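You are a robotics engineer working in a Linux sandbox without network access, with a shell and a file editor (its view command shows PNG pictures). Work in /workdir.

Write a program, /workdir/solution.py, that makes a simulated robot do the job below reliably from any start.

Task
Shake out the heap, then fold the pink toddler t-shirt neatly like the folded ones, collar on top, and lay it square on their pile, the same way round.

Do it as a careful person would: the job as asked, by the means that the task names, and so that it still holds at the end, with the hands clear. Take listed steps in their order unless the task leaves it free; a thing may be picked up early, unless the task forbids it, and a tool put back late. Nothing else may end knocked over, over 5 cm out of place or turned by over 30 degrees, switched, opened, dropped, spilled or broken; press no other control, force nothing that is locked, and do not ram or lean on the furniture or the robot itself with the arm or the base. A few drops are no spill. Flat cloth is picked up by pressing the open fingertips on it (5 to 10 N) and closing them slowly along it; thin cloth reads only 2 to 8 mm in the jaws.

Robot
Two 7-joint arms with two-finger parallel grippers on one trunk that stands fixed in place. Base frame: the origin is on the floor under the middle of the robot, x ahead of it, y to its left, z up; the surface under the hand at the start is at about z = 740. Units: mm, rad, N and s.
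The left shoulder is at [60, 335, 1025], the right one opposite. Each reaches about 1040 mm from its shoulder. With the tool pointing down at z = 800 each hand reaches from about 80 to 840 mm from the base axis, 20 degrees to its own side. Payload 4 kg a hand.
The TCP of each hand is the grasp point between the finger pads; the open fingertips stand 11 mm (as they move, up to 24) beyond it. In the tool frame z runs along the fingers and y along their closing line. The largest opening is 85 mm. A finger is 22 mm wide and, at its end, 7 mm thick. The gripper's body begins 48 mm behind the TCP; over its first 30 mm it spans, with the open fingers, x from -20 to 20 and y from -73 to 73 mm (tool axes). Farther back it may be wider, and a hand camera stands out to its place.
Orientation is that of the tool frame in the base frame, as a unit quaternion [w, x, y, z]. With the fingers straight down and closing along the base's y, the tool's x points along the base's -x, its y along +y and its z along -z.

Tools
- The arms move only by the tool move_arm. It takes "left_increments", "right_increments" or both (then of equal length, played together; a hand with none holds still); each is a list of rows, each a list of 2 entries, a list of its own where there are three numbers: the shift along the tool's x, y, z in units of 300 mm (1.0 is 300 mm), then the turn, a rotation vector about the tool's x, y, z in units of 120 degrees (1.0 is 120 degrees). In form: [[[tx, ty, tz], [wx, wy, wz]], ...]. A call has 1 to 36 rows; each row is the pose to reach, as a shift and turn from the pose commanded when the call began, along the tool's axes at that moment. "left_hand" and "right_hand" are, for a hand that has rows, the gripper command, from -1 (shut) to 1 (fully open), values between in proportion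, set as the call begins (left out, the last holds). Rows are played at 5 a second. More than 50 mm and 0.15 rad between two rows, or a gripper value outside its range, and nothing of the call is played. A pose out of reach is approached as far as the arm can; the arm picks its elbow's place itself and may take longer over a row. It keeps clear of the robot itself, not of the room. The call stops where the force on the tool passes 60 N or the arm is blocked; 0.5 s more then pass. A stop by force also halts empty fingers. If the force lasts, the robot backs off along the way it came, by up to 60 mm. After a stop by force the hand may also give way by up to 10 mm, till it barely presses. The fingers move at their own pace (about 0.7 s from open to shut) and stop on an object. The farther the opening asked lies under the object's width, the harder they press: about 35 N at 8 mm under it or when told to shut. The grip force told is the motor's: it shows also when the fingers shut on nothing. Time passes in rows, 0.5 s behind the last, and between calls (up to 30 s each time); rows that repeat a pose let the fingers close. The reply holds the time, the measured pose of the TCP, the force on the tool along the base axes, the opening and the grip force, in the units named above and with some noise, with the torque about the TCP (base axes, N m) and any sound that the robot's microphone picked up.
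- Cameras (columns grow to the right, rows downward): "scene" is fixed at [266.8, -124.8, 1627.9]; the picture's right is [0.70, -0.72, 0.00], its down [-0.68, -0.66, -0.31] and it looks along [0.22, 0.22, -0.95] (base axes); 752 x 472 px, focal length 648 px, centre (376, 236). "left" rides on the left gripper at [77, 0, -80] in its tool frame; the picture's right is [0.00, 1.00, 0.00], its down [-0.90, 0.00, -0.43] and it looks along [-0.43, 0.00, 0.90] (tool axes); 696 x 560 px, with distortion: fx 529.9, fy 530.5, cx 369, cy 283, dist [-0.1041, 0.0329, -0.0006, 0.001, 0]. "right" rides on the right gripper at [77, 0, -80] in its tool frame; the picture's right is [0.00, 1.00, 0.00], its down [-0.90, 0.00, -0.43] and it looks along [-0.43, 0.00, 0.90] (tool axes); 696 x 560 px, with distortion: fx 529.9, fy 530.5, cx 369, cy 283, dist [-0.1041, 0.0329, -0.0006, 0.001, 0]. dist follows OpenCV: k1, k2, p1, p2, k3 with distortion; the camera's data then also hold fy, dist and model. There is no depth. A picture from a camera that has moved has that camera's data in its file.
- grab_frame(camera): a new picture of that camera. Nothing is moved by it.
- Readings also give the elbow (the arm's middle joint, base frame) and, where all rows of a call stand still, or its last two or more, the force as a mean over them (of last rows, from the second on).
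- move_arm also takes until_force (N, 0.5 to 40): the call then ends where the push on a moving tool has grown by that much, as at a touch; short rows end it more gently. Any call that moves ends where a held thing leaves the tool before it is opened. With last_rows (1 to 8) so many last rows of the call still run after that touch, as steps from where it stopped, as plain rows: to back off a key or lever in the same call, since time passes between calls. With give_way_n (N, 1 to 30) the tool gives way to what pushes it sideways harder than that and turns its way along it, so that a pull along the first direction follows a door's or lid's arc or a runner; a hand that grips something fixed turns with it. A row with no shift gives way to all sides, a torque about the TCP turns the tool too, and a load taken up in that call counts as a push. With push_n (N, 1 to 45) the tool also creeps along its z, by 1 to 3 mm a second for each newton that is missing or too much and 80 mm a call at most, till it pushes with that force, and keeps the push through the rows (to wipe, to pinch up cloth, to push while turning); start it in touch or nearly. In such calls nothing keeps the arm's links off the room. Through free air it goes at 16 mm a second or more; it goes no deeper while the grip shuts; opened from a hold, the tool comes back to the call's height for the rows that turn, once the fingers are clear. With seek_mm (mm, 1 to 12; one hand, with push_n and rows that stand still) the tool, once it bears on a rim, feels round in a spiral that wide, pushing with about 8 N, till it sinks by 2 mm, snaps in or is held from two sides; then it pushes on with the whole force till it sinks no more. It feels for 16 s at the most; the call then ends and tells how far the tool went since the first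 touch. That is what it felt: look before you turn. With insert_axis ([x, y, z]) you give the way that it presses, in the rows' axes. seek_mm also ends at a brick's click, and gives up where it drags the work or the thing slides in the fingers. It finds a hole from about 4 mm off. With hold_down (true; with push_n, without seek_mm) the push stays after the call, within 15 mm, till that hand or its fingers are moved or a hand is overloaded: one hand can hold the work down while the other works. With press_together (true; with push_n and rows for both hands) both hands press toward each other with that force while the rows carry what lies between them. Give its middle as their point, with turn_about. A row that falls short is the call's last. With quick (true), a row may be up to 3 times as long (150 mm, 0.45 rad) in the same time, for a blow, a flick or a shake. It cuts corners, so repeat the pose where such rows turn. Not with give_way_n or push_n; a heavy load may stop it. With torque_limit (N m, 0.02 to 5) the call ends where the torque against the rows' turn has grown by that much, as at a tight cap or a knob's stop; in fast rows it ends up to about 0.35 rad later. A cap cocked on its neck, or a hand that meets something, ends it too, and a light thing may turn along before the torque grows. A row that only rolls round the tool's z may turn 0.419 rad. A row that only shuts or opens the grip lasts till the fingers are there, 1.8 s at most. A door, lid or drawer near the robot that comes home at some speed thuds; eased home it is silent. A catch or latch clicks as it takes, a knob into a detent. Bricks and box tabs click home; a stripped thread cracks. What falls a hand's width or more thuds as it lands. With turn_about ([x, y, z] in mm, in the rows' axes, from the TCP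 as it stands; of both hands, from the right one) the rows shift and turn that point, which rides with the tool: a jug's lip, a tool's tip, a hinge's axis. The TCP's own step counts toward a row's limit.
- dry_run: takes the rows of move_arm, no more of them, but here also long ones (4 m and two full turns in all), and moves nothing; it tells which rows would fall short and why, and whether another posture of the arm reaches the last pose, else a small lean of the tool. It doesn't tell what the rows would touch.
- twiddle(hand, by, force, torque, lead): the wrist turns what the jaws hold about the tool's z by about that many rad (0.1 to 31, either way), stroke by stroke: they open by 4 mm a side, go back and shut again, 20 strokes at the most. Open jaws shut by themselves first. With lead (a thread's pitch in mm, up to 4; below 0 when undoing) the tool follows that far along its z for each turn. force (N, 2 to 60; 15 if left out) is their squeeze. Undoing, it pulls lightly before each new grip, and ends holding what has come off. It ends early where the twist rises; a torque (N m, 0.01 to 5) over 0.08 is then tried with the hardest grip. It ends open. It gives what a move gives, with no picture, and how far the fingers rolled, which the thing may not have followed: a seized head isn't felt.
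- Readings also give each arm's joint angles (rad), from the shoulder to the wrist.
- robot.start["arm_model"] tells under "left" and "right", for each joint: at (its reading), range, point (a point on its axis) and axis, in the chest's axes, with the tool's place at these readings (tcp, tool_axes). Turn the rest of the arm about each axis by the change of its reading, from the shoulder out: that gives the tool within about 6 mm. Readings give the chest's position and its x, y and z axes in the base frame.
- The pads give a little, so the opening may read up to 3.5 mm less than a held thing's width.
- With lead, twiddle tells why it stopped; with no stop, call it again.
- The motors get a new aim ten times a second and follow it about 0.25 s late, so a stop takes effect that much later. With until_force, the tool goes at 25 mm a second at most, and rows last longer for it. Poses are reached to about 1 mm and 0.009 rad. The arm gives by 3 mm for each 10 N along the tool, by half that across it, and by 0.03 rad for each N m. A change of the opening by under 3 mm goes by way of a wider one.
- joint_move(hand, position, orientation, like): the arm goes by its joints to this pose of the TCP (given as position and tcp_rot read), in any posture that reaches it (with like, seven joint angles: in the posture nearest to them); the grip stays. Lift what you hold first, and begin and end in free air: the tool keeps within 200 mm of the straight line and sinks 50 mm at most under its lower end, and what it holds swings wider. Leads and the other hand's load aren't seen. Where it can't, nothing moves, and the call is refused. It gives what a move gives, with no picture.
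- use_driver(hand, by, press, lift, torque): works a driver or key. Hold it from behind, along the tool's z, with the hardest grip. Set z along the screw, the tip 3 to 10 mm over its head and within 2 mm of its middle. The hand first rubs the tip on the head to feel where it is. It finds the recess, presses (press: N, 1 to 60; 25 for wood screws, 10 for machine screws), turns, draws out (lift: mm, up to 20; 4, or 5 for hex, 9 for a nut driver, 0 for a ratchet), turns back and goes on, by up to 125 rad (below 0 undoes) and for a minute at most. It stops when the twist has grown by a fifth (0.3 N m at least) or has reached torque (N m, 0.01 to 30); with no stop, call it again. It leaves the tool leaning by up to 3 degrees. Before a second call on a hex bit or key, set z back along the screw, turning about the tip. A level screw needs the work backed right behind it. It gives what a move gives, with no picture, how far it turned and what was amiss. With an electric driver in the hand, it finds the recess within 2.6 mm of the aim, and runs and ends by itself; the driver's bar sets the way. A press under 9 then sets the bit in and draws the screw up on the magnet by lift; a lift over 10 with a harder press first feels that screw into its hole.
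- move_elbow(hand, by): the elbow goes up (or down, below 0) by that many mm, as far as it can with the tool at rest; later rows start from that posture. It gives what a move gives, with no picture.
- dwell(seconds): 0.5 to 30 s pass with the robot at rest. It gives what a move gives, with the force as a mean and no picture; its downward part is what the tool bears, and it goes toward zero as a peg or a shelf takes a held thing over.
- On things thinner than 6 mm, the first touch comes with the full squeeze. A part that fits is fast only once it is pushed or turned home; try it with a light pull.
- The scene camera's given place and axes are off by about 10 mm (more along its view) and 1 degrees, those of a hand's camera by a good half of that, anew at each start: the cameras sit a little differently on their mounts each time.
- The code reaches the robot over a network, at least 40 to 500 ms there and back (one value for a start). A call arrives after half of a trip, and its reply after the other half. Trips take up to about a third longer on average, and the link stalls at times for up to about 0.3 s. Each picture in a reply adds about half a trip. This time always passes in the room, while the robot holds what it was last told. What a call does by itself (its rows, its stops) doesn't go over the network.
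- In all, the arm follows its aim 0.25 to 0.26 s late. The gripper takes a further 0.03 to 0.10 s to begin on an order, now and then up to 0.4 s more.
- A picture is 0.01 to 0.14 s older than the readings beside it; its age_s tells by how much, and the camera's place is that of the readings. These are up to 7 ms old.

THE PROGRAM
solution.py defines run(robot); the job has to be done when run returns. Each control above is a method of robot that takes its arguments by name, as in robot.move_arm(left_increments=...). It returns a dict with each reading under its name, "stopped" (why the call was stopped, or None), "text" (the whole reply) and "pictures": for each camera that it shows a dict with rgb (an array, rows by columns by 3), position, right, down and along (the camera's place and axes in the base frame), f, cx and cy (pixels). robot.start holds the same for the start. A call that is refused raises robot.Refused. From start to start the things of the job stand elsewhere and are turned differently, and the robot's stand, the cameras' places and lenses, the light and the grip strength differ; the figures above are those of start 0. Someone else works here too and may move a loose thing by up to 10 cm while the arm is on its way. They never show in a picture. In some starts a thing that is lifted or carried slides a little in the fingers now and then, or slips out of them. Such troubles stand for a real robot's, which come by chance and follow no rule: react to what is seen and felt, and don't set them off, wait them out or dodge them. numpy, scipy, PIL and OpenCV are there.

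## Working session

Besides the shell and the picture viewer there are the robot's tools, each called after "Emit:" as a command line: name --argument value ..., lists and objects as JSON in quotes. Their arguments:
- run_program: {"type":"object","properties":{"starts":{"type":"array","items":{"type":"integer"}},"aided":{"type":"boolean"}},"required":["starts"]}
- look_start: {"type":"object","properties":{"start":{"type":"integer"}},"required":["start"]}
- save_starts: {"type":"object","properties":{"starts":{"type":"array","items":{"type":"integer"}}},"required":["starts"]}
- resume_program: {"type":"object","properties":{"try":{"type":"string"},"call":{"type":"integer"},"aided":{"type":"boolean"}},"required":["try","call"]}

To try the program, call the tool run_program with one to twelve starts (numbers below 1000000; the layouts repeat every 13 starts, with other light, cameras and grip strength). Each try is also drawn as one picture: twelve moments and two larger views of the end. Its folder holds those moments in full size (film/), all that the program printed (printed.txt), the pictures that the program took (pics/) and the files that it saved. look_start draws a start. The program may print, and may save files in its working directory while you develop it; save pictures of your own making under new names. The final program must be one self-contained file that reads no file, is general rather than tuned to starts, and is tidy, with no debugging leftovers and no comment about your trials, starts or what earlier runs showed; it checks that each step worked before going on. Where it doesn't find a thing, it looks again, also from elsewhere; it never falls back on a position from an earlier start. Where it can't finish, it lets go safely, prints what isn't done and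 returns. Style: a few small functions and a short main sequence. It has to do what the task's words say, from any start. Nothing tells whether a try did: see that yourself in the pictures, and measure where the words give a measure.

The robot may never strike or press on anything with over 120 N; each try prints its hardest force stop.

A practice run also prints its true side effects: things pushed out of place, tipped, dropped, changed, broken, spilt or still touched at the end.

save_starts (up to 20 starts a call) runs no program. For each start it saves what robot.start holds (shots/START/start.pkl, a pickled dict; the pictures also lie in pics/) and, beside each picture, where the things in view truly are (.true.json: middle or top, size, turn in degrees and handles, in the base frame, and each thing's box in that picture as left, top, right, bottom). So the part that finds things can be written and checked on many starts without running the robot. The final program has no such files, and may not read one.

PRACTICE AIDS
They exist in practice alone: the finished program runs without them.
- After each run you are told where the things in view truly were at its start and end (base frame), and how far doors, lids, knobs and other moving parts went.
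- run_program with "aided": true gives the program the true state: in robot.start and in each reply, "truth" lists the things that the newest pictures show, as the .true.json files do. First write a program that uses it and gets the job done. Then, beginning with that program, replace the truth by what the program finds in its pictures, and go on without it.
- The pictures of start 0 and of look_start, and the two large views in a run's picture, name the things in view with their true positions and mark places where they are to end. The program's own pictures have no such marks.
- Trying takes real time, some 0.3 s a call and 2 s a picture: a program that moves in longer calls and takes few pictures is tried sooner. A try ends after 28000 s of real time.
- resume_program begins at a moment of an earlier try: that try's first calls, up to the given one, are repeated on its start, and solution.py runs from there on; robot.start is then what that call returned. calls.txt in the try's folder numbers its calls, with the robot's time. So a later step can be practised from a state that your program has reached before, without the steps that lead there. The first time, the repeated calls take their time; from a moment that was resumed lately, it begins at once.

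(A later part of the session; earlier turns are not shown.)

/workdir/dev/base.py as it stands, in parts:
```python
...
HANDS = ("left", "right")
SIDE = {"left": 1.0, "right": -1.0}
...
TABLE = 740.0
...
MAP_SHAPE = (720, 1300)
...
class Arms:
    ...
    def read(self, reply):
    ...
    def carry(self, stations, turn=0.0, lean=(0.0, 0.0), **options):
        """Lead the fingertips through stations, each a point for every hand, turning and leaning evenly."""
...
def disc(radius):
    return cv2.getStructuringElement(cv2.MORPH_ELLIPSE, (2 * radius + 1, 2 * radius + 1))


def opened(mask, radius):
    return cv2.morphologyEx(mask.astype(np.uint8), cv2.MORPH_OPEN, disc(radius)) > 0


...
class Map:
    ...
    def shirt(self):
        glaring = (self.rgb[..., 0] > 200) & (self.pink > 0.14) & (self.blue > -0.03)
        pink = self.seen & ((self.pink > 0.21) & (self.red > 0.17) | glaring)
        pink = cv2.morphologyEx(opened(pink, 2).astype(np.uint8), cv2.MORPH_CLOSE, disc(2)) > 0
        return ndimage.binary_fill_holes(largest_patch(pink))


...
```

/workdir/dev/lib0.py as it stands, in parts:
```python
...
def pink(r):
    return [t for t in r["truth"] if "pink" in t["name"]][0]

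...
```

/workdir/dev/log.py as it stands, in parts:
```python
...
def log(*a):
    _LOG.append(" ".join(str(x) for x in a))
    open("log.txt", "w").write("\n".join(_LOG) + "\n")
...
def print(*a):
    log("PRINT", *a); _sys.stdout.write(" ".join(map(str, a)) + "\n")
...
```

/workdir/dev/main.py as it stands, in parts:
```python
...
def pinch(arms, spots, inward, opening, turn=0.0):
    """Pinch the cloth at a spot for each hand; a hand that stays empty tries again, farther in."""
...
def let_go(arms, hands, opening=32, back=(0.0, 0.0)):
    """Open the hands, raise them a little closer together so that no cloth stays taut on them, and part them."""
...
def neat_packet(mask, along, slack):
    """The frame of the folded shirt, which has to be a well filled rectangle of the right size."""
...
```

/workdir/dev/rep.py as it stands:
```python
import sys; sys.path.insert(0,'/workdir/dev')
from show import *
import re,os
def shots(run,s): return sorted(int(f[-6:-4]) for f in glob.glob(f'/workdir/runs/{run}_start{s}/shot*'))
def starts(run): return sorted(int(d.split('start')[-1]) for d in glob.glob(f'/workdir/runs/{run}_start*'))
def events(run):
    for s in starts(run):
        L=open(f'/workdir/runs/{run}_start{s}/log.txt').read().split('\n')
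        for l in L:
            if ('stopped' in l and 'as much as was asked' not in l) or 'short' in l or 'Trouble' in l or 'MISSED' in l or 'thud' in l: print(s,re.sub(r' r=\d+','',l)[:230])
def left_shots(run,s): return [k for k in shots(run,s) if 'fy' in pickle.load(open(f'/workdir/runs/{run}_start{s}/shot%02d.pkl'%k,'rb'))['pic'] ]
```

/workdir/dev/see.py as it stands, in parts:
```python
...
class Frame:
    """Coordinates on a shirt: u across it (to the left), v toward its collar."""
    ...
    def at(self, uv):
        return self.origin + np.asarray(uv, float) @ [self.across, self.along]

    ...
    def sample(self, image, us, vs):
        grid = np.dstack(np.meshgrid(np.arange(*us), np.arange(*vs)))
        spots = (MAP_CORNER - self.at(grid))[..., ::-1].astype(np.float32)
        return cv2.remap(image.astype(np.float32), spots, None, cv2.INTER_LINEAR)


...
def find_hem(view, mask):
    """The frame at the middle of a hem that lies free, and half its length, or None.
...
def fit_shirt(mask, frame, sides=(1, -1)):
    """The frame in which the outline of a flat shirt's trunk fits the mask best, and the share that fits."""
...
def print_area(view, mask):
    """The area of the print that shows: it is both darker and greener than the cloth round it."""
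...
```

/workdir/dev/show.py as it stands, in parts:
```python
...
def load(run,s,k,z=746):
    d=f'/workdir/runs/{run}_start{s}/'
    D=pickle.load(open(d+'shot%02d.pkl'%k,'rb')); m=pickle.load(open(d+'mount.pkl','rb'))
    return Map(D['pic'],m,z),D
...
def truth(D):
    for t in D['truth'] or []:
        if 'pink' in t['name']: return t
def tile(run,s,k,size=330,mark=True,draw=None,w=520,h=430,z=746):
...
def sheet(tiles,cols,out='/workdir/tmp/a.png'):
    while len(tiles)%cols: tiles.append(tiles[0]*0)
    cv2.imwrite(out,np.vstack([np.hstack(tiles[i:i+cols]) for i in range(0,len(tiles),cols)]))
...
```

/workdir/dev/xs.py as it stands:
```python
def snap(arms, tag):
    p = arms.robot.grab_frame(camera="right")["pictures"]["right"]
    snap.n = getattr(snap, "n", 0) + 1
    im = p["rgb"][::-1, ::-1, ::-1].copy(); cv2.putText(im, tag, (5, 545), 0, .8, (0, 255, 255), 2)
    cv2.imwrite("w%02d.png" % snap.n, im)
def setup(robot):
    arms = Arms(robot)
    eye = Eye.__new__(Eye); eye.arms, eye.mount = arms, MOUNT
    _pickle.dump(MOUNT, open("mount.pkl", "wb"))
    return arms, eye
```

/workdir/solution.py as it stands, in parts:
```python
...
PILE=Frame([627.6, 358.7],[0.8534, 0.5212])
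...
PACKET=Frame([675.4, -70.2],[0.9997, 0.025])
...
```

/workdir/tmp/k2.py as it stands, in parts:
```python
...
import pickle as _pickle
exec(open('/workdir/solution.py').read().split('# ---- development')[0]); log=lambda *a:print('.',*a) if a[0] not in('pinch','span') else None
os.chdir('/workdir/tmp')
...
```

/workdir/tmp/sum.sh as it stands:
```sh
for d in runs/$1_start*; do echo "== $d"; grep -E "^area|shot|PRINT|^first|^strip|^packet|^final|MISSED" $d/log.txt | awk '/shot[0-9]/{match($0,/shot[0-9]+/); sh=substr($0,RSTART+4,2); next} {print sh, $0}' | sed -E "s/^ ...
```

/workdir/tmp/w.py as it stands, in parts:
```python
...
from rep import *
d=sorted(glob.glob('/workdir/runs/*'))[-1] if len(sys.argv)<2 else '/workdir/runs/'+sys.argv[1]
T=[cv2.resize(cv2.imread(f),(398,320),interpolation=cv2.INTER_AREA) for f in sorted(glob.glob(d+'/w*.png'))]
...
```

View /workdir/tmp/a.png

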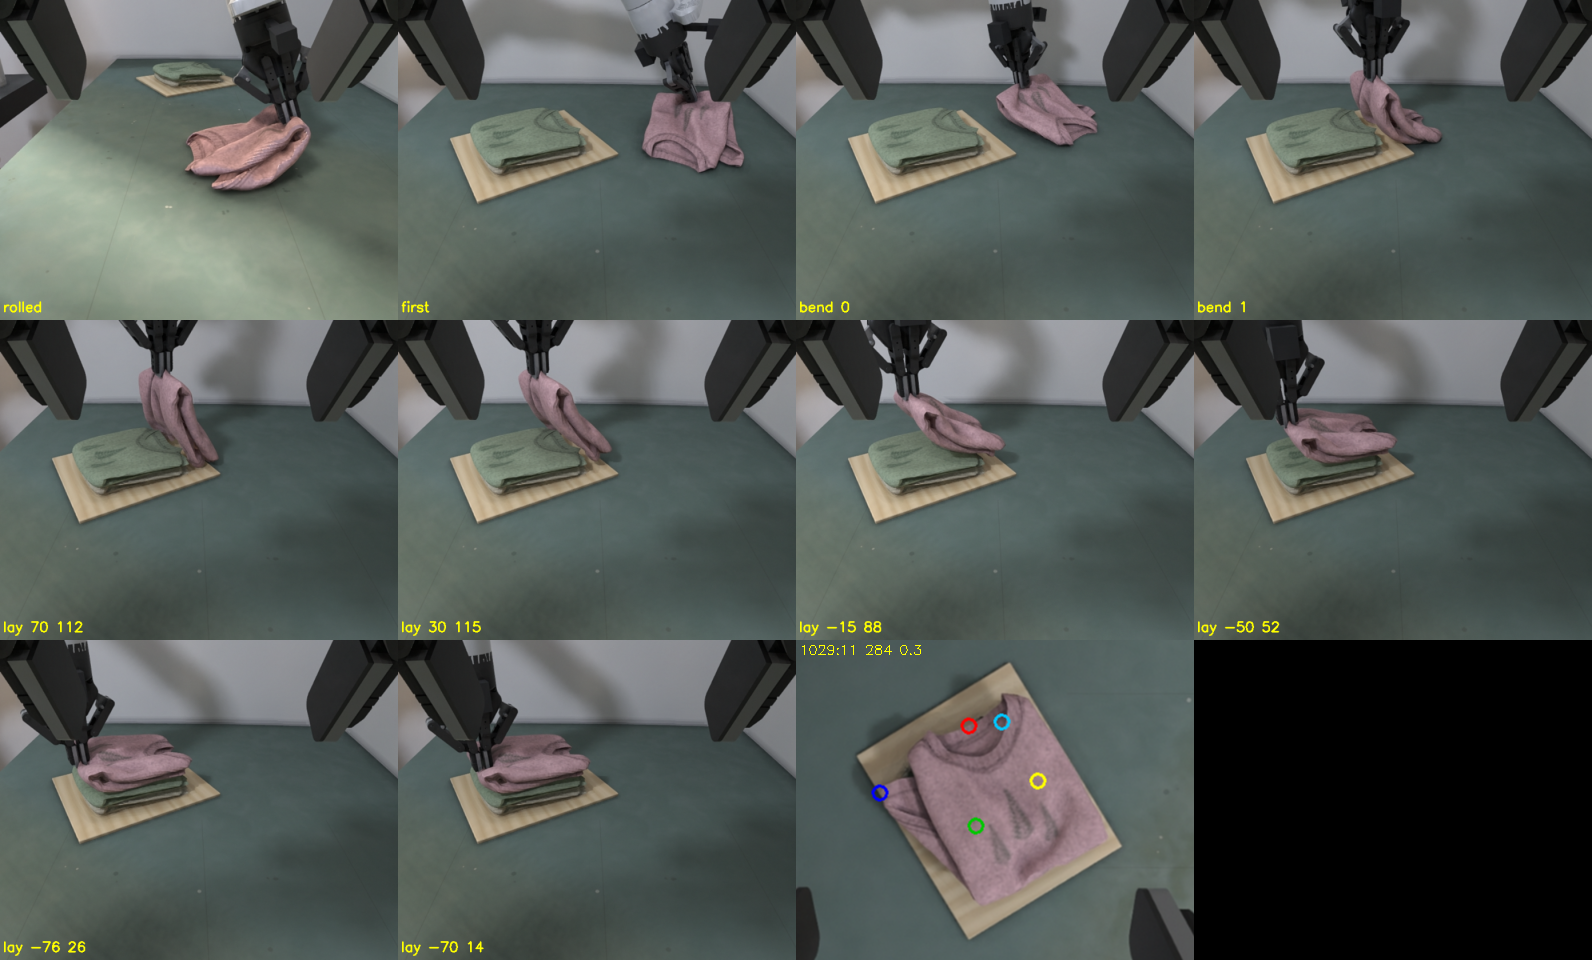

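```bash
cd /workdir && cat > dev/x7.py <<'E'
def main(robot):
    arms, eye = setup(robot)
    pile, packet, u, v = PILE, PACKET, U, V
    if R.get("two"):
        pinch(arms, {h: packet.at([u + SIDE[h] * R["two"], v + R["edge"]]) for h in HANDS}, {h: packet.along for h in HANDS}, R["open"])
        st = lambda way, z: {h: np.r_[packet.at([u + SIDE[h] * R["two"], v + way]), TABLE + z] for h in HANDS}
    else:
        pinch(arms, {"left": packet.at([u, v + R["edge"]])}, {"left": packet.along}, R["open"], 210)
        st = lambda way, z: {"left": np.r_[packet.at([u, v + way]), TABLE + z]}
    arms.carry([st(*p) for p in ((0, 30), (-120, 50))], step=25)
    arms.carry([st(*p) for p in R["path"]], step=R["step"], **R.get("opt", {}))
    arms.carry([st(215, 15)], step=20)
    let_go(arms, HANDS if R.get("two") else ["left"], 30)
    _, mask = eye.shirt(TABLE + 12)
    neat_packet(mask, (1, 0), 9)
run = main
E
cat > tmp/mk.sh <<'E'
cd /workdir; (cat dev/base.py dev/see.py dev/main.py dev/st$1.py dev/xs.py; echo "R = dict($3)"; cat dev/$2.py dev/log.py) > solution.py
E
cat > tmp/r.py <<'E'
import sys; sys.path.insert(0,'/workdir/dev')
from rep import *
T=[]
for d in sorted(glob.glob('/workdir/runs/*'))[-int(sys.argv[1]):]:
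    run,s=os.path.basename(d).split('_start')
    L=open(d+'/log.txt').read().split('\n'); l=[l for l in L if 'shot' in l][-1]
    t=eval(l[l.index('('):]); c=np.array(t[1]+[t[2]])
    print(run,re.search(r'R = dict\((.*)\)',open(d+'/solution.py').read()).group(1)[:130]); print('    gap %.0f sleeves %.0f skew %.0f'%(np.linalg.norm(c[0]-c[1]),np.linalg.norm(c[2]-c[3]),c[4,1]-c[:2,1].mean()),[l for l in L if l.startswith(('packet','MISS','PRINT','final'))])
    T.append(tile(run,s,shots(run,s)[-1],300,w=300,h=280,z=752 if len(sys.argv)<3 else 797)); cv2.putText(T[-1],run,(3,270),0,.5,(0,255,255),1)
sheet(T,min(len(T),5))
E
bash tmp/mk.sh 1029 x7 'edge=10, open=30, step=7, path=((-100, 110), (-30, 150), (40, 150), (110, 115), (170, 60))'
```

```text
(no output)
```

Emit:
resume_program --try "013_start1029" --call 135 --aided true

```text
start 1029: the program ran to its end; ended at 326 s after 14 calls; force stops 0; side effects: none; picture: runs/020_start1029/film.png
truly, at the start (base frame, mm): pink toddler t-shirt middle [527.0, -32.0, 761.0], its own corners (two of the hem, then the upper outer ends) [[443.0, -15.0, 743.0], [456.0, -92.0, 743.0], [529.0, -113.0, 741.0], [527.0, 48.0, 741.0]], the middle of its top edge [555.0, -76.0, 741.0], 25% lying open; folded toddler t-shirt middle [627.0, 361.0, 776.0], turned -57.0 degrees; folded toddler t-shirt middle [631.0, 369.0, 756.0], turned -60.0 degrees; shirt board middle [629.0, 368.0, 743.0], turned -59.0 degrees
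truly, at the end (base frame, mm): pink toddler t-shirt middle [734.0, -71.0, 755.0], its own corners (two of the hem, then the upper outer ends) [[668.0, -172.0, 745.0], [664.0, -14.0, 753.0], [710.0, -99.0, 764.0], [706.0, -31.0, 745.0]], the middle of its top edge [650.0, -69.0, 742.0], 30% lying open
```

```bash
cd /workdir && bash tmp/mk.sh 1029 x7 'edge=3, open=30, step=20, path=((-100, 110), (-30, 155), (40, 160), (110, 125), (175, 60))'
```

```text
(no output)
```

Emit:
resume_program --try "013_start1029" --call 135 --aided true

```text
start 1029: the program ran to its end; ended at 316 s after 12 calls; force stops 0; side effects: none; picture: runs/021_start1029/film.png
truly, at the start (base frame, mm): pink toddler t-shirt middle [527.0, -32.0, 761.0], its own corners (two of the hem, then the upper outer ends) [[443.0, -15.0, 743.0], [456.0, -92.0, 743.0], [529.0, -113.0, 741.0], [527.0, 48.0, 741.0]], the middle of its top edge [555.0, -76.0, 741.0], 25% lying open; folded toddler t-shirt middle [627.0, 361.0, 776.0], turned -57.0 degrees; folded toddler t-shirt middle [631.0, 369.0, 756.0], turned -60.0 degrees; shirt board middle [629.0, 368.0, 743.0], turned -59.0 degrees
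truly, at the end (base frame, mm): pink toddler t-shirt middle [737.0, -71.0, 755.0], its own corners (two of the hem, then the upper outer ends) [[657.0, -167.0, 747.0], [678.0, -7.0, 760.0], [716.0, -102.0, 757.0], [713.0, -32.0, 750.0]], the middle of its top edge [657.0, -64.0, 745.0], 29% lying open
```

```bash
cd /workdir && bash tmp/mk.sh 1029 x7 'edge=10, open=30, step=45, path=((-100, 110), (-30, 155), (40, 160), (110, 125), (175, 60))'
```

```text
(no output)
```

Emit:
resume_program --try "013_start1029" --call 135 --aided true

```text
start 1029: the program ran to its end; ended at 317 s after 13 calls; force stops 0; side effects: none; picture: runs/022_start1029/film.png
truly, at the start (base frame, mm): pink toddler t-shirt middle [527.0, -32.0, 761.0], its own corners (two of the hem, then the upper outer ends) [[443.0, -15.0, 743.0], [456.0, -92.0, 743.0], [529.0, -113.0, 741.0], [527.0, 48.0, 741.0]], the middle of its top edge [555.0, -76.0, 741.0], 25% lying open; folded toddler t-shirt middle [627.0, 361.0, 776.0], turned -57.0 degrees; folded toddler t-shirt middle [631.0, 369.0, 756.0], turned -60.0 degrees; shirt board middle [629.0, 368.0, 743.0], turned -59.0 degrees
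truly, at the end (base frame, mm): pink toddler t-shirt middle [739.0, -75.0, 755.0], its own corners (two of the hem, then the upper outer ends) [[661.0, -160.0, 742.0], [665.0, -27.0, 752.0], [738.0, -106.0, 761.0], [729.0, -35.0, 754.0]], the middle of its top edge [647.0, -72.0, 742.0], 29% lying open
```

```bash
cd /workdir && bash tmp/mk.sh 1029 x7 'edge=10, open=30, step=25, path=((-110, 120), (-60, 185), (0, 190), (60, 150), (130, 100), (185, 50))'
```

```text
(no output)
```

Emit:
resume_program --try "013_start1029" --call 135 --aided true

```text
start 1029: the program ran to its end; ended at 317 s after 13 calls; force stops 0; side effects: none; picture: runs/023_start1029/film.png
truly, at the start (base frame, mm): pink toddler t-shirt middle [527.0, -32.0, 761.0], its own corners (two of the hem, then the upper outer ends) [[443.0, -15.0, 743.0], [456.0, -92.0, 743.0], [529.0, -113.0, 741.0], [527.0, 48.0, 741.0]], the middle of its top edge [555.0, -76.0, 741.0], 25% lying open; folded toddler t-shirt middle [627.0, 361.0, 776.0], turned -57.0 degrees; folded toddler t-shirt middle [631.0, 369.0, 756.0], turned -60.0 degrees; shirt board middle [629.0, 368.0, 743.0], turned -59.0 degrees
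truly, at the end (base frame, mm): pink toddler t-shirt middle [738.0, -74.0, 757.0], its own corners (two of the hem, then the upper outer ends) [[686.0, -131.0, 742.0], [689.0, -31.0, 751.0], [707.0, -102.0, 763.0], [703.0, -43.0, 754.0]], the middle of its top edge [647.0, -77.0, 742.0], 31% lying open
```

```bash
cd /workdir && bash tmp/mk.sh 1029 x7 'two=58, edge=10, open=30, step=25, path=((-100, 110), (-30, 155), (40, 160), (110, 125), (175, 60))'
```

```text
(no output)
```

Emit:
resume_program --try "013_start1029" --call 135 --aided true

```text
start 1029: the program ran to its end; ended at 316 s after 13 calls; force stops 0; side effects: none; picture: runs/024_start1029/film.png
truly, at the start (base frame, mm): pink toddler t-shirt middle [527.0, -32.0, 761.0], its own corners (two of the hem, then the upper outer ends) [[443.0, -15.0, 743.0], [456.0, -92.0, 743.0], [529.0, -113.0, 741.0], [527.0, 48.0, 741.0]], the middle of its top edge [555.0, -76.0, 741.0], 25% lying open; folded toddler t-shirt middle [627.0, 361.0, 776.0], turned -57.0 degrees; folded toddler t-shirt middle [631.0, 369.0, 756.0], turned -60.0 degrees; shirt board middle [629.0, 368.0, 743.0], turned -59.0 degrees
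truly, at the end (base frame, mm): pink toddler t-shirt middle [749.0, -71.0, 753.0], its own corners (two of the hem, then the upper outer ends) [[686.0, -163.0, 752.0], [693.0, -12.0, 753.0], [730.0, -102.0, 750.0], [722.0, -33.0, 751.0]], the middle of its top edge [656.0, -73.0, 742.0], 30% lying open
```

```bash
cd /workdir; python3 tmp/r.py 5
```

```text
020 edge=10, open=30, step=7, path=((-100, 110), (-30, 150), (40, 150), (110, 115), (170, 60))
    gap 158 sleeves 71 skew 24 ['packet [731. -80.] 2 [187. 187.] 0.83']
021 edge=3, open=30, step=20, path=((-100, 110), (-30, 155), (40, 160), (110, 125), (175, 60))
    gap 162 sleeves 70 skew 23 ['packet [736. -84.] 0 [178. 178.] 0.88']
022 edge=10, open=30, step=45, path=((-100, 110), (-30, 155), (40, 160), (110, 125), (175, 60))
    gap 133 sleeves 72 skew 22 ['packet [729. -84.] 3 [173. 189.] 0.88']
023 edge=10, open=30, step=25, path=((-110, 120), (-60, 185), (0, 190), (60, 150), (130, 100), (185, 50))
    gap 100 sleeves 60 skew 4 ['packet [730. -74.] 7 [177. 190.] 0.88']
024 two=58, edge=10, open=30, step=25, path=((-100, 110), (-30, 155), (40, 160), (110, 125), (175, 60))
    gap 151 sleeves 69 skew 14 ['packet [738. -83.] 3 [187. 185.] 0.84']
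```

View /workdir/tmp/a.png

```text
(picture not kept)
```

```bash
cd /workdir && bash tmp/mk.sh 1029 x7 'edge=10, open=30, step=45, path=((-110, 120), (-60, 185), (0, 190), (60, 150), (130, 100), (185, 50))'
```

```text
(no output)
```

Emit:
resume_program --try "013_start1029" --call 135 --aided true

```text
start 1029: the program ran to its end; ended at 316 s after 13 calls; force stops 0; side effects: none; picture: runs/025_start1029/film.png
truly, at the start (base frame, mm): pink toddler t-shirt middle [527.0, -32.0, 761.0], its own corners (two of the hem, then the upper outer ends) [[443.0, -15.0, 743.0], [456.0, -92.0, 743.0], [529.0, -113.0, 741.0], [527.0, 48.0, 741.0]], the middle of its top edge [555.0, -76.0, 741.0], 25% lying open; folded toddler t-shirt middle [627.0, 361.0, 776.0], turned -57.0 degrees; folded toddler t-shirt middle [631.0, 369.0, 756.0], turned -60.0 degrees; shirt board middle [629.0, 368.0, 743.0], turned -59.0 degrees
truly, at the end (base frame, mm): pink toddler t-shirt middle [739.0, -73.0, 756.0], its own corners (two of the hem, then the upper outer ends) [[675.0, -156.0, 742.0], [690.0, -37.0, 748.0], [709.0, -100.0, 762.0], [710.0, -42.0, 752.0]], the middle of its top edge [648.0, -69.0, 742.0], 31% lying open
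```

```bash
cd /workdir && bash tmp/mk.sh 1029 x7 'edge=10, open=30, step=35, path=((-110, 120), (-60, 180), (0, 180), (60, 160), (130, 115), (190, 55))'
```

```text
(no output)
```

Emit:
resume_program --try "013_start1029" --call 135 --aided true

```text
start 1029: the program ran to its end; ended at 316 s after 13 calls; force stops 0; side effects: none; picture: runs/026_start1029/film.png
truly, at the start (base frame, mm): pink toddler t-shirt middle [527.0, -32.0, 761.0], its own corners (two of the hem, then the upper outer ends) [[443.0, -15.0, 743.0], [456.0, -92.0, 743.0], [529.0, -113.0, 741.0], [527.0, 48.0, 741.0]], the middle of its top edge [555.0, -76.0, 741.0], 25% lying open; folded toddler t-shirt middle [627.0, 361.0, 776.0], turned -57.0 degrees; folded toddler t-shirt middle [631.0, 369.0, 756.0], turned -60.0 degrees; shirt board middle [629.0, 368.0, 743.0], turned -59.0 degrees
truly, at the end (base frame, mm): pink toddler t-shirt middle [739.0, -76.0, 756.0], its own corners (two of the hem, then the upper outer ends) [[678.0, -139.0, 741.0], [692.0, -43.0, 742.0], [704.0, -103.0, 757.0], [705.0, -48.0, 749.0]], the middle of its top edge [647.0, -79.0, 742.0], 30% lying open
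```

```bash
cd /workdir && bash tmp/mk.sh 1029 x7 'edge=5, open=30, step=35, path=((-110, 120), (-60, 190), (0, 200), (60, 160), (130, 105), (185, 50))'
```

```text
(no output)
```

Emit:
resume_program --try "013_start1029" --call 135 --aided true

```text
start 1029: the program ran to its end; ended at 317 s after 13 calls; force stops 0; side effects: none; picture: runs/027_start1029/film.png
truly, at the start (base frame, mm): pink toddler t-shirt middle [527.0, -32.0, 761.0], its own corners (two of the hem, then the upper outer ends) [[443.0, -15.0, 743.0], [456.0, -92.0, 743.0], [529.0, -113.0, 741.0], [527.0, 48.0, 741.0]], the middle of its top edge [555.0, -76.0, 741.0], 25% lying open; folded toddler t-shirt middle [627.0, 361.0, 776.0], turned -57.0 degrees; folded toddler t-shirt middle [631.0, 369.0, 756.0], turned -60.0 degrees; shirt board middle [629.0, 368.0, 743.0], turned -59.0 degrees
truly, at the end (base frame, mm): pink toddler t-shirt middle [738.0, -72.0, 755.0], its own corners (two of the hem, then the upper outer ends) [[667.0, -174.0, 743.0], [680.0, -16.0, 758.0], [719.0, -103.0, 753.0], [712.0, -33.0, 755.0]], the middle of its top edge [660.0, -57.0, 742.0], 30% lying open
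```

```bash
cd /workdir && bash tmp/mk.sh 1029 x7 'edge=16, open=40, step=35, path=((-110, 120), (-60, 185), (0, 190), (60, 150), (130, 100), (185, 50))'
```

```text
(no output)
```

Emit:
resume_program --try "013_start1029" --call 135 --aided true

```text
start 1029: the program ran to its end; ended at 316 s after 12 calls; force stops 0; side effects: none; picture: runs/028_start1029/film.png
truly, at the start (base frame, mm): pink toddler t-shirt middle [527.0, -32.0, 761.0], its own corners (two of the hem, then the upper outer ends) [[443.0, -15.0, 743.0], [456.0, -92.0, 743.0], [529.0, -113.0, 741.0], [527.0, 48.0, 741.0]], the middle of its top edge [555.0, -76.0, 741.0], 25% lying open; folded toddler t-shirt middle [627.0, 361.0, 776.0], turned -57.0 degrees; folded toddler t-shirt middle [631.0, 369.0, 756.0], turned -60.0 degrees; shirt board middle [629.0, 368.0, 743.0], turned -59.0 degrees
truly, at the end (base frame, mm): pink toddler t-shirt middle [758.0, -73.0, 758.0], its own corners (two of the hem, then the upper outer ends) [[701.0, -133.0, 746.0], [699.0, -46.0, 752.0], [757.0, -106.0, 764.0], [751.0, -31.0, 747.0]], the middle of its top edge [659.0, -86.0, 744.0], 26% lying open
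```

```bash
cd /workdir; python3 tmp/r.py 4
```

```text
025 edge=10, open=30, step=45, path=((-110, 120), (-60, 185), (0, 190), (60, 150), (130, 100), (185, 50))
    gap 120 sleeves 59 skew 28 ['packet [733. -78.] 3 [185. 194.] 0.84']
026 edge=10, open=30, step=35, path=((-110, 120), (-60, 180), (0, 180), (60, 160), (130, 115), (190, 55))
    gap 97 sleeves 56 skew 12 ['packet [731. -76.] 8 [182. 190.] 0.85']
027 edge=5, open=30, step=35, path=((-110, 120), (-60, 190), (0, 200), (60, 160), (130, 105), (185, 50))
    gap 159 sleeves 70 skew 38 ['packet [734. -85.] 7 [188. 189.] 0.83']
028 edge=16, open=40, step=35, path=((-110, 120), (-60, 185), (0, 190), (60, 150), (130, 100), (185, 50))
    gap 87 sleeves 77 skew 4 ['packet [745. -79.] 10 [159. 187.] 0.86']
```

View /workdir/tmp/a.png

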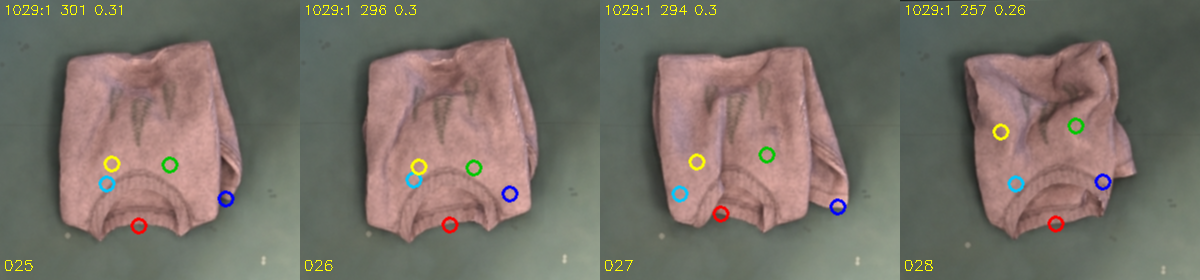

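```bash
cd /workdir && grep -hE "^first|^strip" runs/013_start*/log.txt | paste - - | cut -c1-150; bash tmp/sum.sh 013 | cut -c1-700
```

```text
first side [85. 85. 84. 82. 83.] 0.99	strip [155. 348.] [155. 154. 153. 150. 149.] [ 0.  0.  0.  0. -0.]
first side [87. 86. 84. 81. 79.] 1.0	strip [167. 347.] [166. 165. 161. 153. 151.] [ 0. -0. -2. -4. -6.]
first side [84. 84. 84. 78. 75.] 1.0	strip [167. 346.] [164. 166. 165. 155. 151.] [-0. -0. -0. -2. -4.]
first side [85. 82. 79. 78. 80.] 1.0	strip [160. 346.] [160. 159. 155. 152. 149.] [ 0.  0.  0.  0. -0.]
first side [84. 80. 74. 71. 68.] 1.0	strip [174. 348.] [174. 172. 164. 157. 149.] [-0. -0. -1. -0. -0.]
first side [91. 89. 85. 80. 77.] 1.0	strip [164. 344.] [163. 161. 156. 150. 147.] [ 0. -1. -3. -6. -8.]
first side [73. 77. 77. 77. 76.] 1.0	strip [166. 347.] [161. 165. 165. 160. 159.] [-1. -0. -0. -1. -3.]
first side [81. 82. 83. 82. 81.] 1.0	strip [158. 345.] [156. 158. 156. 153. 152.] [ 1.  0. -1. -2. -3.]
first side [75. 74. 73. 74. 76.] 1.0	strip [163. 345.] [162. 162. 159. 156. 156.] [ 0. -0.  1.  2.  1.]
first side [75. 74. 73. 73. 75.] 1.0	strip [171. 346.] [170. 165. 161. 155. 151.] [-1.  1.  1.  2.  2.]
first side [82. 78. 76. 76. 77.] 1.0	strip [165. 348.] [165. 161. 157. 154. 152.] [0. 1. 2. 4. 4.]
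first side [90. 92. 90. 85. 80.] 1.0	strip [163. 345.] [162. 161. 157. 149. 143.] [-0.  1. -2. -4. -7.]
first side [89. 90. 90. 88. 86.] 0.99	strip [170. 349.] [168. 166. 159. 153. 147.] [-0.  2.  2.  3.  2.]
== runs/013_start1007
>05:301,0F|one>06:402,0F|tips>08:696,0.73F|hem>09:934,1.0T|shoulders>10:954,1.0F|11 first side [85. 85. 84. 82. 83.] 0.99|12 strip [155. 348.] [155. 154. 153. 150. 149.] [ 0.  0.  0.  0. -0.]|15 packet [667. -56.] 5 [157. 173.] 0.93|16 packet [654. 321.] 25 [168. 179.] 0.87|16 final [13.  3.] 6 1021|16 PRINT The shirt lies folded on the pile.|
== runs/013_start1009
>05:305,0F|one>06:437,0T|tips>07:847,0.74T|hem>08:901,0.97T|shoulders>09:944,1.0F|10 first side [87. 86. 84. 81. 79.] 1.0|11 strip [167. 347.] [166. 165. 161. 153. 151.] [ 0. -0. -2. -4. -6.]|14 packet [666. -81.] 0 [164. 174.] 0.93|15 packet [525. 419.] 10 [160. 183.] 0.87|15 final [-2.  7.] 8 880|15 PRINT The shirt lies folded on the pile.|
== runs/013_start1023
>05:235,0F|one>06:417,0F|tips>07:599,0F|tips>08:566,0.46F|hem>09:753,0.64T|tips>10:475,0T|one>11:432,0F|tips>12:652,0F|tips>13:651,0.66F|hem>14:902,1.0T|shoulders>15:921,1.0F|16 first side [84. 84. 84. 78. 75.] 1.0|17 strip [167. 346.] [164. 166. 165. 155. 151.] [-0. -0. -0. -2. -4.]|20 packet [676. -73.] 4 [165. 175.] 0.93|21 packet [531. 351.] 28 [174. 175.] 0.87|21 final [-0.  8.] 8 1018|21 PRINT The shirt lies folded on the pile.|
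== runs/013_start1029
>05:231,0F|one>06:403,0F|tips>09:661,0T|tips>12:686,0.73F|hem>13:912,1.0F|shoulders>14:947,1.0F|15 first side [85. 82. 79. 78. 80.] 1.0|16 strip [160. 346.] [160. 159. 155. 152. 149.] [ 0.  0.  0.  0. -0.]|19 packet [675. -70.] 1 [163. 172.] 0.94|20 packet [628. 375.] 36 [187. 181.] 0.83|20 PRINT Trouble: the folded shirt is untidy|>22:337,0T|middle>23:327,0F|one>24:375,0F|tips>26:654,0F|tips>29:658,0.66F|hem>30:297,0F|tips>31:315,0F|one>32:342,0.48F|32 MISS ['right']|hem>34:453,0F|tips>36:654,0.73F|hem>39:886,0.99T|shoulders>40:927,0.95F|41 first side [84. 80. 74. 71. 68.] 1.0|42 strip [174. 348.] [174. 172. 164. 157. 149.] [-0. -0. -1. -0. -0.]|45 packet [691. -86.] 1 [169. 180.] 0.93|46 p
== runs/013_start1039
>05:301,0F|one>06:400,0F|tips>07:694,0.73F|hem>08:883,0.99F|shoulders>09:946,1.0T|hem>10:889,1.0F|shoulders>11:945,1.0T|hem>12:891,1.0F|shoulders>13:943,1.0T|tips>14:678,0F|tips>15:643,0.69F|one>16:361,0F|tips>17:580,0.64F|hem>18:854,0.92F|shoulders>19:905,0.92T|hem>20:880,1.0F|shoulders>21:939,0.93T|hem>22:921,0.91F|shoulders>23:939,0.93T|tips>24:642,0F|tips>25:649,0.72F|one>26:374,0F|tips>27:573,0.61F|27 PRINT Trouble: the shirt would not lie flat|27 PRINT Not done: the shirt does not lie neatly folded on the pile.|
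== runs/013_start26
>05:304,0F|one>06:439,0F|tips>09:702,0F|tips>12:640,0.61F|hem>15:877,1.0T|shoulders>16:935,1.0F|17 first side [91. 89. 85. 80. 77.] 1.0|18 strip [164. 344.] [163. 161. 156. 150. 147.] [ 0. -1. -3. -6. -8.]|21 packet [679. -59.] 2 [164. 175.] 0.94|22 packet [630. 331.] -14 [171. 180.] 0.88|22 final [7. 2.] 0 873|22 PRINT The shirt lies folded on the pile.|
== runs/013_start27
>05:233,0F|one>06:418,0T|tips>07:497,0T|tips>08:685,0.69F|hem>09:904,1.0F|shoulders>10:912,0.84F|shoulders>11:913,0.84F|shoulders>12:893,0.81F|hem>13:919,0.99F|tips>15:499,0F|one>16:486,0T|tips>18:721,0.73T|hem>19:878,1.0T|shoulders>20:931,1.0F|21 first side [73. 77. 77. 77. 76.] 1.0|22 strip [166. 347.] [161. 165. 165. 160. 159.] [-1. -0. -0. -1. -3.]|25 packet [681. -85.] 2 [165. 172.] 0.94|26 packet [622. 375.] 31 [173. 176.] 0.89|26 final [3. 0.] 7 1004|26 PRINT The shirt lies folded on the pile.|
== runs/013_start29
>05:304,0F|one>06:447,0F|tips>07:328,0F|tips>08:531,0F|tips>09:754,0F|one>10:525,0F|tips>12:681,0F|tips>14:661,0.72F|hem>15:894,0.97T|shoulders>16:934,1.0F|17 first side [81. 82. 83. 82. 81.] 1.0|18 strip [158. 345.] [156. 158. 156. 153. 152.] [ 1.  0. -1. -2. -3.]|21 packet [669. -69.] 5 [160. 178.] 0.93|22 packet [536. 329.] 28 [178. 171.] 0.87|22 final [3. 2.] 1 823|22 PRINT The shirt lies folded on the pile.|
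== runs/013_start30
>05:232,0F|one>06:494,0F|tips>09:622,0T|tips>11:688,0.71F|hem>13:889,1.0F|shoulders>14:937,1.0F|15 first side [75. 74. 73. 74. 76.] 1.0|16 strip [163. 345.] [162. 162. 159. 156. 156.] [ 0. -0.  1.  2.  1.]|19 packet [675. -75.] -2 [162. 177.] 0.93|20 packet [653. 352.] -10 [183. 175.] 0.86|20 final [-2.  4.] 4 1065|20 PRINT The shirt lies folded on the pile.|
== runs/013_start31
>05:232,0F|one>06:496,0T|tips>07:689,0T|tips>08:656,0.7F|hem>09:916,0.99F|shoulders>10:935,1.0F|11 first side [75. 74. 73. 73. 75.] 1.0|12 strip [171. 346.] [170. 165. 161. 155. 151.] [-1.  1.  1.  2.  2.]|15 packet [672. -84.] 1 [175. 174.] 0.93|16 packet [550. 307.] 19 [196. 176.] 0.84|16 PRINT Trouble: the folded shirt is untidy|>18:349,0T|middle>19:287,0F|one>20:372,0F|tips>21:424,0F|tips>22:579,0.41T|hem>23:682,0.6F|tips>24:544,0F|one>25:383,0F|tips>26:477,0F|tips>27:705,0.58T|27 PRINT While spreading: the hands would meet|hem>28:705,0.59T|28 PRINT While spreading: the hands would meet|hem>29:705,0.58F|29 PRINT While spreading: the hands would meet|hem>30:705,0.59T|tips>31:471,0.4T|one>
== runs/013_start33
>05:234,0F|one>06:572,0T|tips>07:682,0T|tips>08:649,0.66F|hem>09:904,1.0F|shoulders>10:936,1.0F|11 first side [82. 78. 76. 76. 77.] 1.0|12 strip [165. 348.] [165. 161. 157. 154. 152.] [0. 1. 2. 4. 4.]|15 packet [672. -72.] 2 [163. 174.] 0.92|16 packet [594. 463.] 35 [173. 179.] 0.87|16 final [14.  5.] 7 1011|16 PRINT The shirt lies folded on the pile.|
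== runs/013_start36
>05:307,0F|one>06:425,0F|tips>07:346,0F|07 PRINT While spreading: the cloth slipped out of the fingers|tips>08:245,0F|one>09:416,0F|tips>10:540,0F|tips>11:367,0F|tips>12:521,0T|one>13:366,0F|tips>14:697,0.72F|hem>15:855,0.97T|shoulders>16:922,0.99F|17 first side [90. 92. 90. 85. 80.] 1.0|18 strip [163. 345.] [162. 161. 157. 149. 143.] [-0.  1. -2. -4. -7.]|18 PRINT Trouble: the sides lie crooked|>19:515,0F|middle>20:340,0F|one>21:374,0F|tips>22:504,0F|tips>23:542,0.4F|hem>24:847,0.9T|shoulders>25:913,0.98F|26 first side [89. 90. 90. 88. 86.] 0.99|27 strip [170. 349.] [168. 166. 159. 153. 147.] [-0.  2.  2.  3.  2.]|30 packet [673. -51.] 8 [167. 173.] 0.91|31 packet [546. 459.] 11 [171. 180.]
```

```bash
cd /workdir && cat > tmp/c2.py <<'E'
import sys; sys.path.insert(0,'/workdir/dev')
from rep import *
def log(*a): pass
exec(open('/workdir/dev/see.py').read())
out=[]
for run in ('010','013'):
  for s in starts(run):
    for k in shots(run,s):
        D=pickle.load(open(f'/workdir/runs/{run}_start{s}/shot%02d.pkl'%k,'rb'))
        t=truth(D)
        if not t or D['where'][:2]!=['shirt','spread'] or t['lies_open']<0.55: continue
        M,D=load(run,s,k,745); mask=M.shirt()
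        if not M.seen[cv2.dilate(mask.astype(np.uint8), disc(4)) > 0].all(): continue
        c=np.array(t['own_corners'])[:,:2]; n=np.array(t['neck'])[:2]
        a=c[1]-c[0]; b=n-c[:2].mean(0); chir=np.sign(a[0]*b[1]-a[1]*b[0])
        hem=find_hem(M,mask); frame,share=fit_shirt(mask,hem[0]) if hem else (None,0)
        M.pixels=None
        out.append(dict(id=(run,s,k),M=dict(rgb=M.rgb,grey=M.grey.astype('f2'),pink=M.pink.astype('f2')),mask=np.packbits(mask),chir=chir,share=share,frame=frame and (frame.origin,frame.along),open=t['lies_open'],pa=print_area(M,mask)))
        if share<0.8: out[-1]['M']=None
pickle.dump(out,open('/workdir/tmp/face.pkl','wb'))
for ch in (1,-1): print(ch,sorted((o['pa']) for o in out if o['share']>0.8 and o['chir']==ch))
E
time python3 tmp/c2.py
```

```text
1 [0, 0, 0, 0, 22, 139, 691, 702, 746, 759, 786, 795, 936, 961, 968, 1070, 1117, 1182, 1184, 1228, 1269, 1325, 1332, 1341]
-1 [0, 0, 0, 0, 0, 0, 0, 0, 0, 0, 0, 0, 0, 0, 0, 0, 0, 0, 0, 0, 0, 0, 0, 0, 0, 0, 0, 0, 0, 0, 0, 0, 0, 0, 0, 0, 0, 0, 0, 0, 0, 0]
real	1m11.528s
user	1m6.262s
sys	0m4.666s
```

```bash
cd /workdir && cat > tmp/c3.py <<'E'
import sys; sys.path.insert(0,'/workdir/dev')
from rep import *
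def log(*a): pass
exec(open('/workdir/dev/see.py').read())
O=[o for o in pickle.load(open('/workdir/tmp/face.pkl','rb')) if o['share']>0.8]
T=[]
def crop(o):
    f=Frame(*o['frame']); im=np.dstack([f.sample(o['M']['rgb'][...,i],(-110,110),(130,330)) for i in (2,1,0)]).astype('u1')[::-1,::-1].copy()
    cv2.putText(im,'%s:%s %d %d'%(*o['id'][1:],o['chir'],o['pa']),(3,14),0,.45,(255,0,0),1); return im
up=sorted([o for o in O if o['chir']==1],key=lambda o:o['pa'])
dn=sorted([o for o in O if o['chir']==-1],key=lambda o:-Frame(*o['frame']).sample(o['M']['rgb'][...,0],(-50,50),(190,260)).mean())
sheet([crop(o) for o in up[:14]+dn[:7]],7)
E
python3 tmp/c3.py
```

```text
(no output)
```

View /workdir/tmp/a.png

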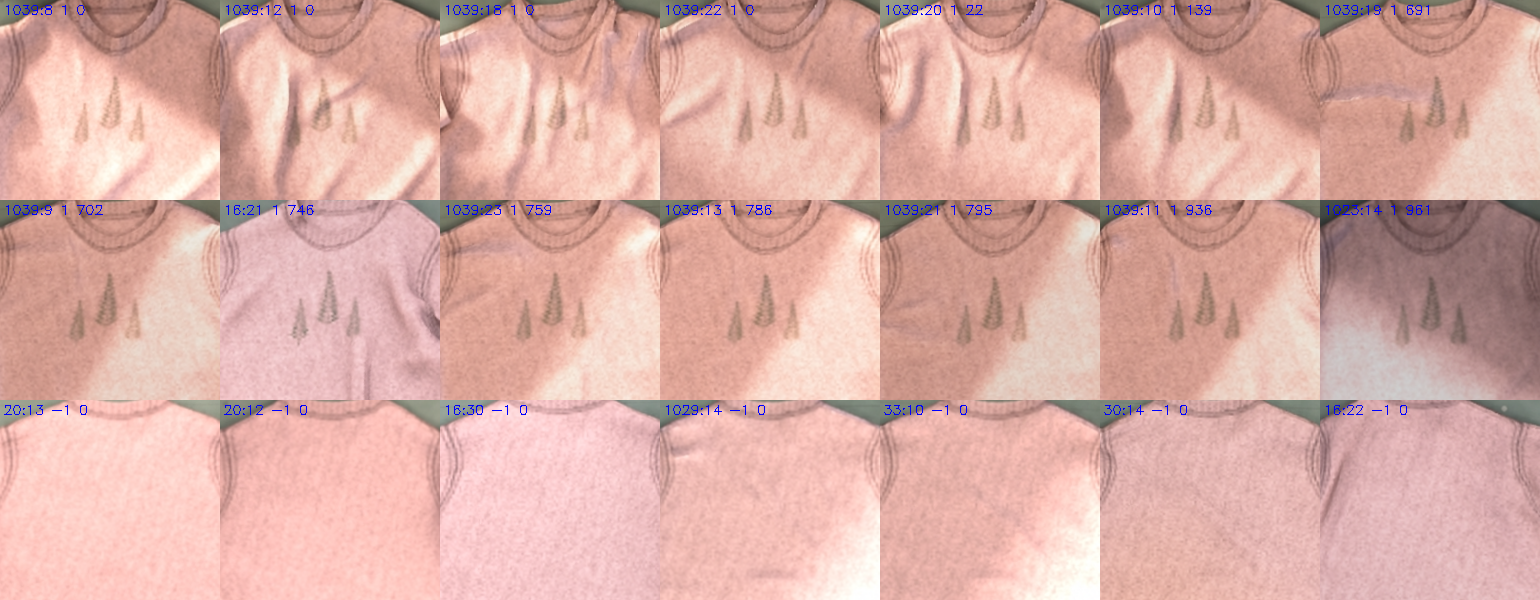

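```bash
cd /workdir && cat > tmp/c4.py <<'E'
import sys; sys.path.insert(0,'/workdir/dev')
from rep import *
def log(*a): pass
exec(open('/workdir/dev/see.py').read())
O=[o for o in pickle.load(open('/workdir/tmp/face.pkl','rb')) if o['share']>0.8]
R={}
for o in O:
    mask=np.unpackbits(o['mask'])[:720*1300].reshape(MAP_SHAPE)>0
    light = np.log(cv2.GaussianBlur(o['M']['rgb'], (0, 0), 1.2).astype(np.float32) + 4)
    red, blue = light[..., 0] - light[..., 1], light[..., 2] - light[..., 1]
    inside = cv2.erode(mask.astype(np.uint8), disc(10)).astype(np.float32)
    def bs(image): return cv2.GaussianBlur(image * inside, (0, 0), 14) / (cv2.GaussianBlur(inside, (0, 0), 14) + 1e-6) - image
    dark=bs(cv2.GaussianBlur(o['M']['grey'].astype('f4'), (0, 0), 1.5)); B=bs(blue); P=bs(red+blue)
    f=Frame(*o['frame'])
    for name,m in dict(p=P>.025,b15=B>.015,b10=B>.01,b20=B>.02,p0=P>0,p1=P>-.01,mix=(B+P)>.02,mix2=(B+P)>.01,none=dark>0).items():
        a=opened((inside>0)&(dark>.04)&m,2)
        R.setdefault(name,[]).append((o['chir'],int(a.sum()),int(f.sample(a,(-50,50),(175,270)).sum())))
for n,L in R.items():
    print(n,'whole: up',sorted(a for c,a,b in L if c>0)[:7],'down',sorted(a for c,a,b in L if c<0)[-4:],' chest: up',sorted(b for c,a,b in L if c>0)[:5],'down',sorted(b for c,a,b in L if c<0)[-4:])
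E
python3 tmp/c4.py
```

```text
p whole: up [0, 0, 0, 0, 22, 139, 691] down [0, 0, 0, 0]  chest: up [0, 0, 0, 0, 22] down [0, 0, 0, 0]
b15 whole: up [744, 873, 905, 923, 950, 970, 987] down [316, 451, 485, 607]  chest: up [578, 604, 743, 743, 752] down [0, 0, 0, 110]
b10 whole: up [1139, 1239, 1266, 1271, 1277, 1327, 1350] down [507, 569, 668, 1010]  chest: up [704, 789, 961, 982, 985] down [0, 16, 79, 110]
b20 whole: up [262, 339, 395, 472, 574, 583, 595] down [145, 223, 279, 364]  chest: up [251, 262, 339, 406, 471] down [0, 0, 0, 0]
p0 whole: up [131, 372, 414, 501, 839, 955, 1070] down [201, 228, 256, 275]  chest: up [57, 179, 327, 360, 580] down [16, 17, 17, 28]
p1 whole: up [991, 1472, 1604, 1790, 1921, 1934, 1957] down [2319, 2360, 2461, 2770]  chest: up [207, 280, 514, 747, 879] down [335, 416, 431, 569]
mix whole: up [213, 438, 527, 586, 720, 792, 974] down [67, 77, 92, 122]  chest: up [190, 292, 420, 484, 623] down [0, 0, 0, 0]
mix2 whole: up [393, 812, 1098, 1153, 1167, 1257, 1259] down [218, 237, 250, 400]  chest: up [322, 350, 525, 718, 847] down [0, 0, 17, 68]
none whole: up [5605, 6361, 6752, 6800, 6919, 7054, 7129] down [7635, 8766, 8858, 10516]  chest: up [1441, 1445, 1453, 1485, 1485] down [1249, 1478, 1513, 2361]
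```

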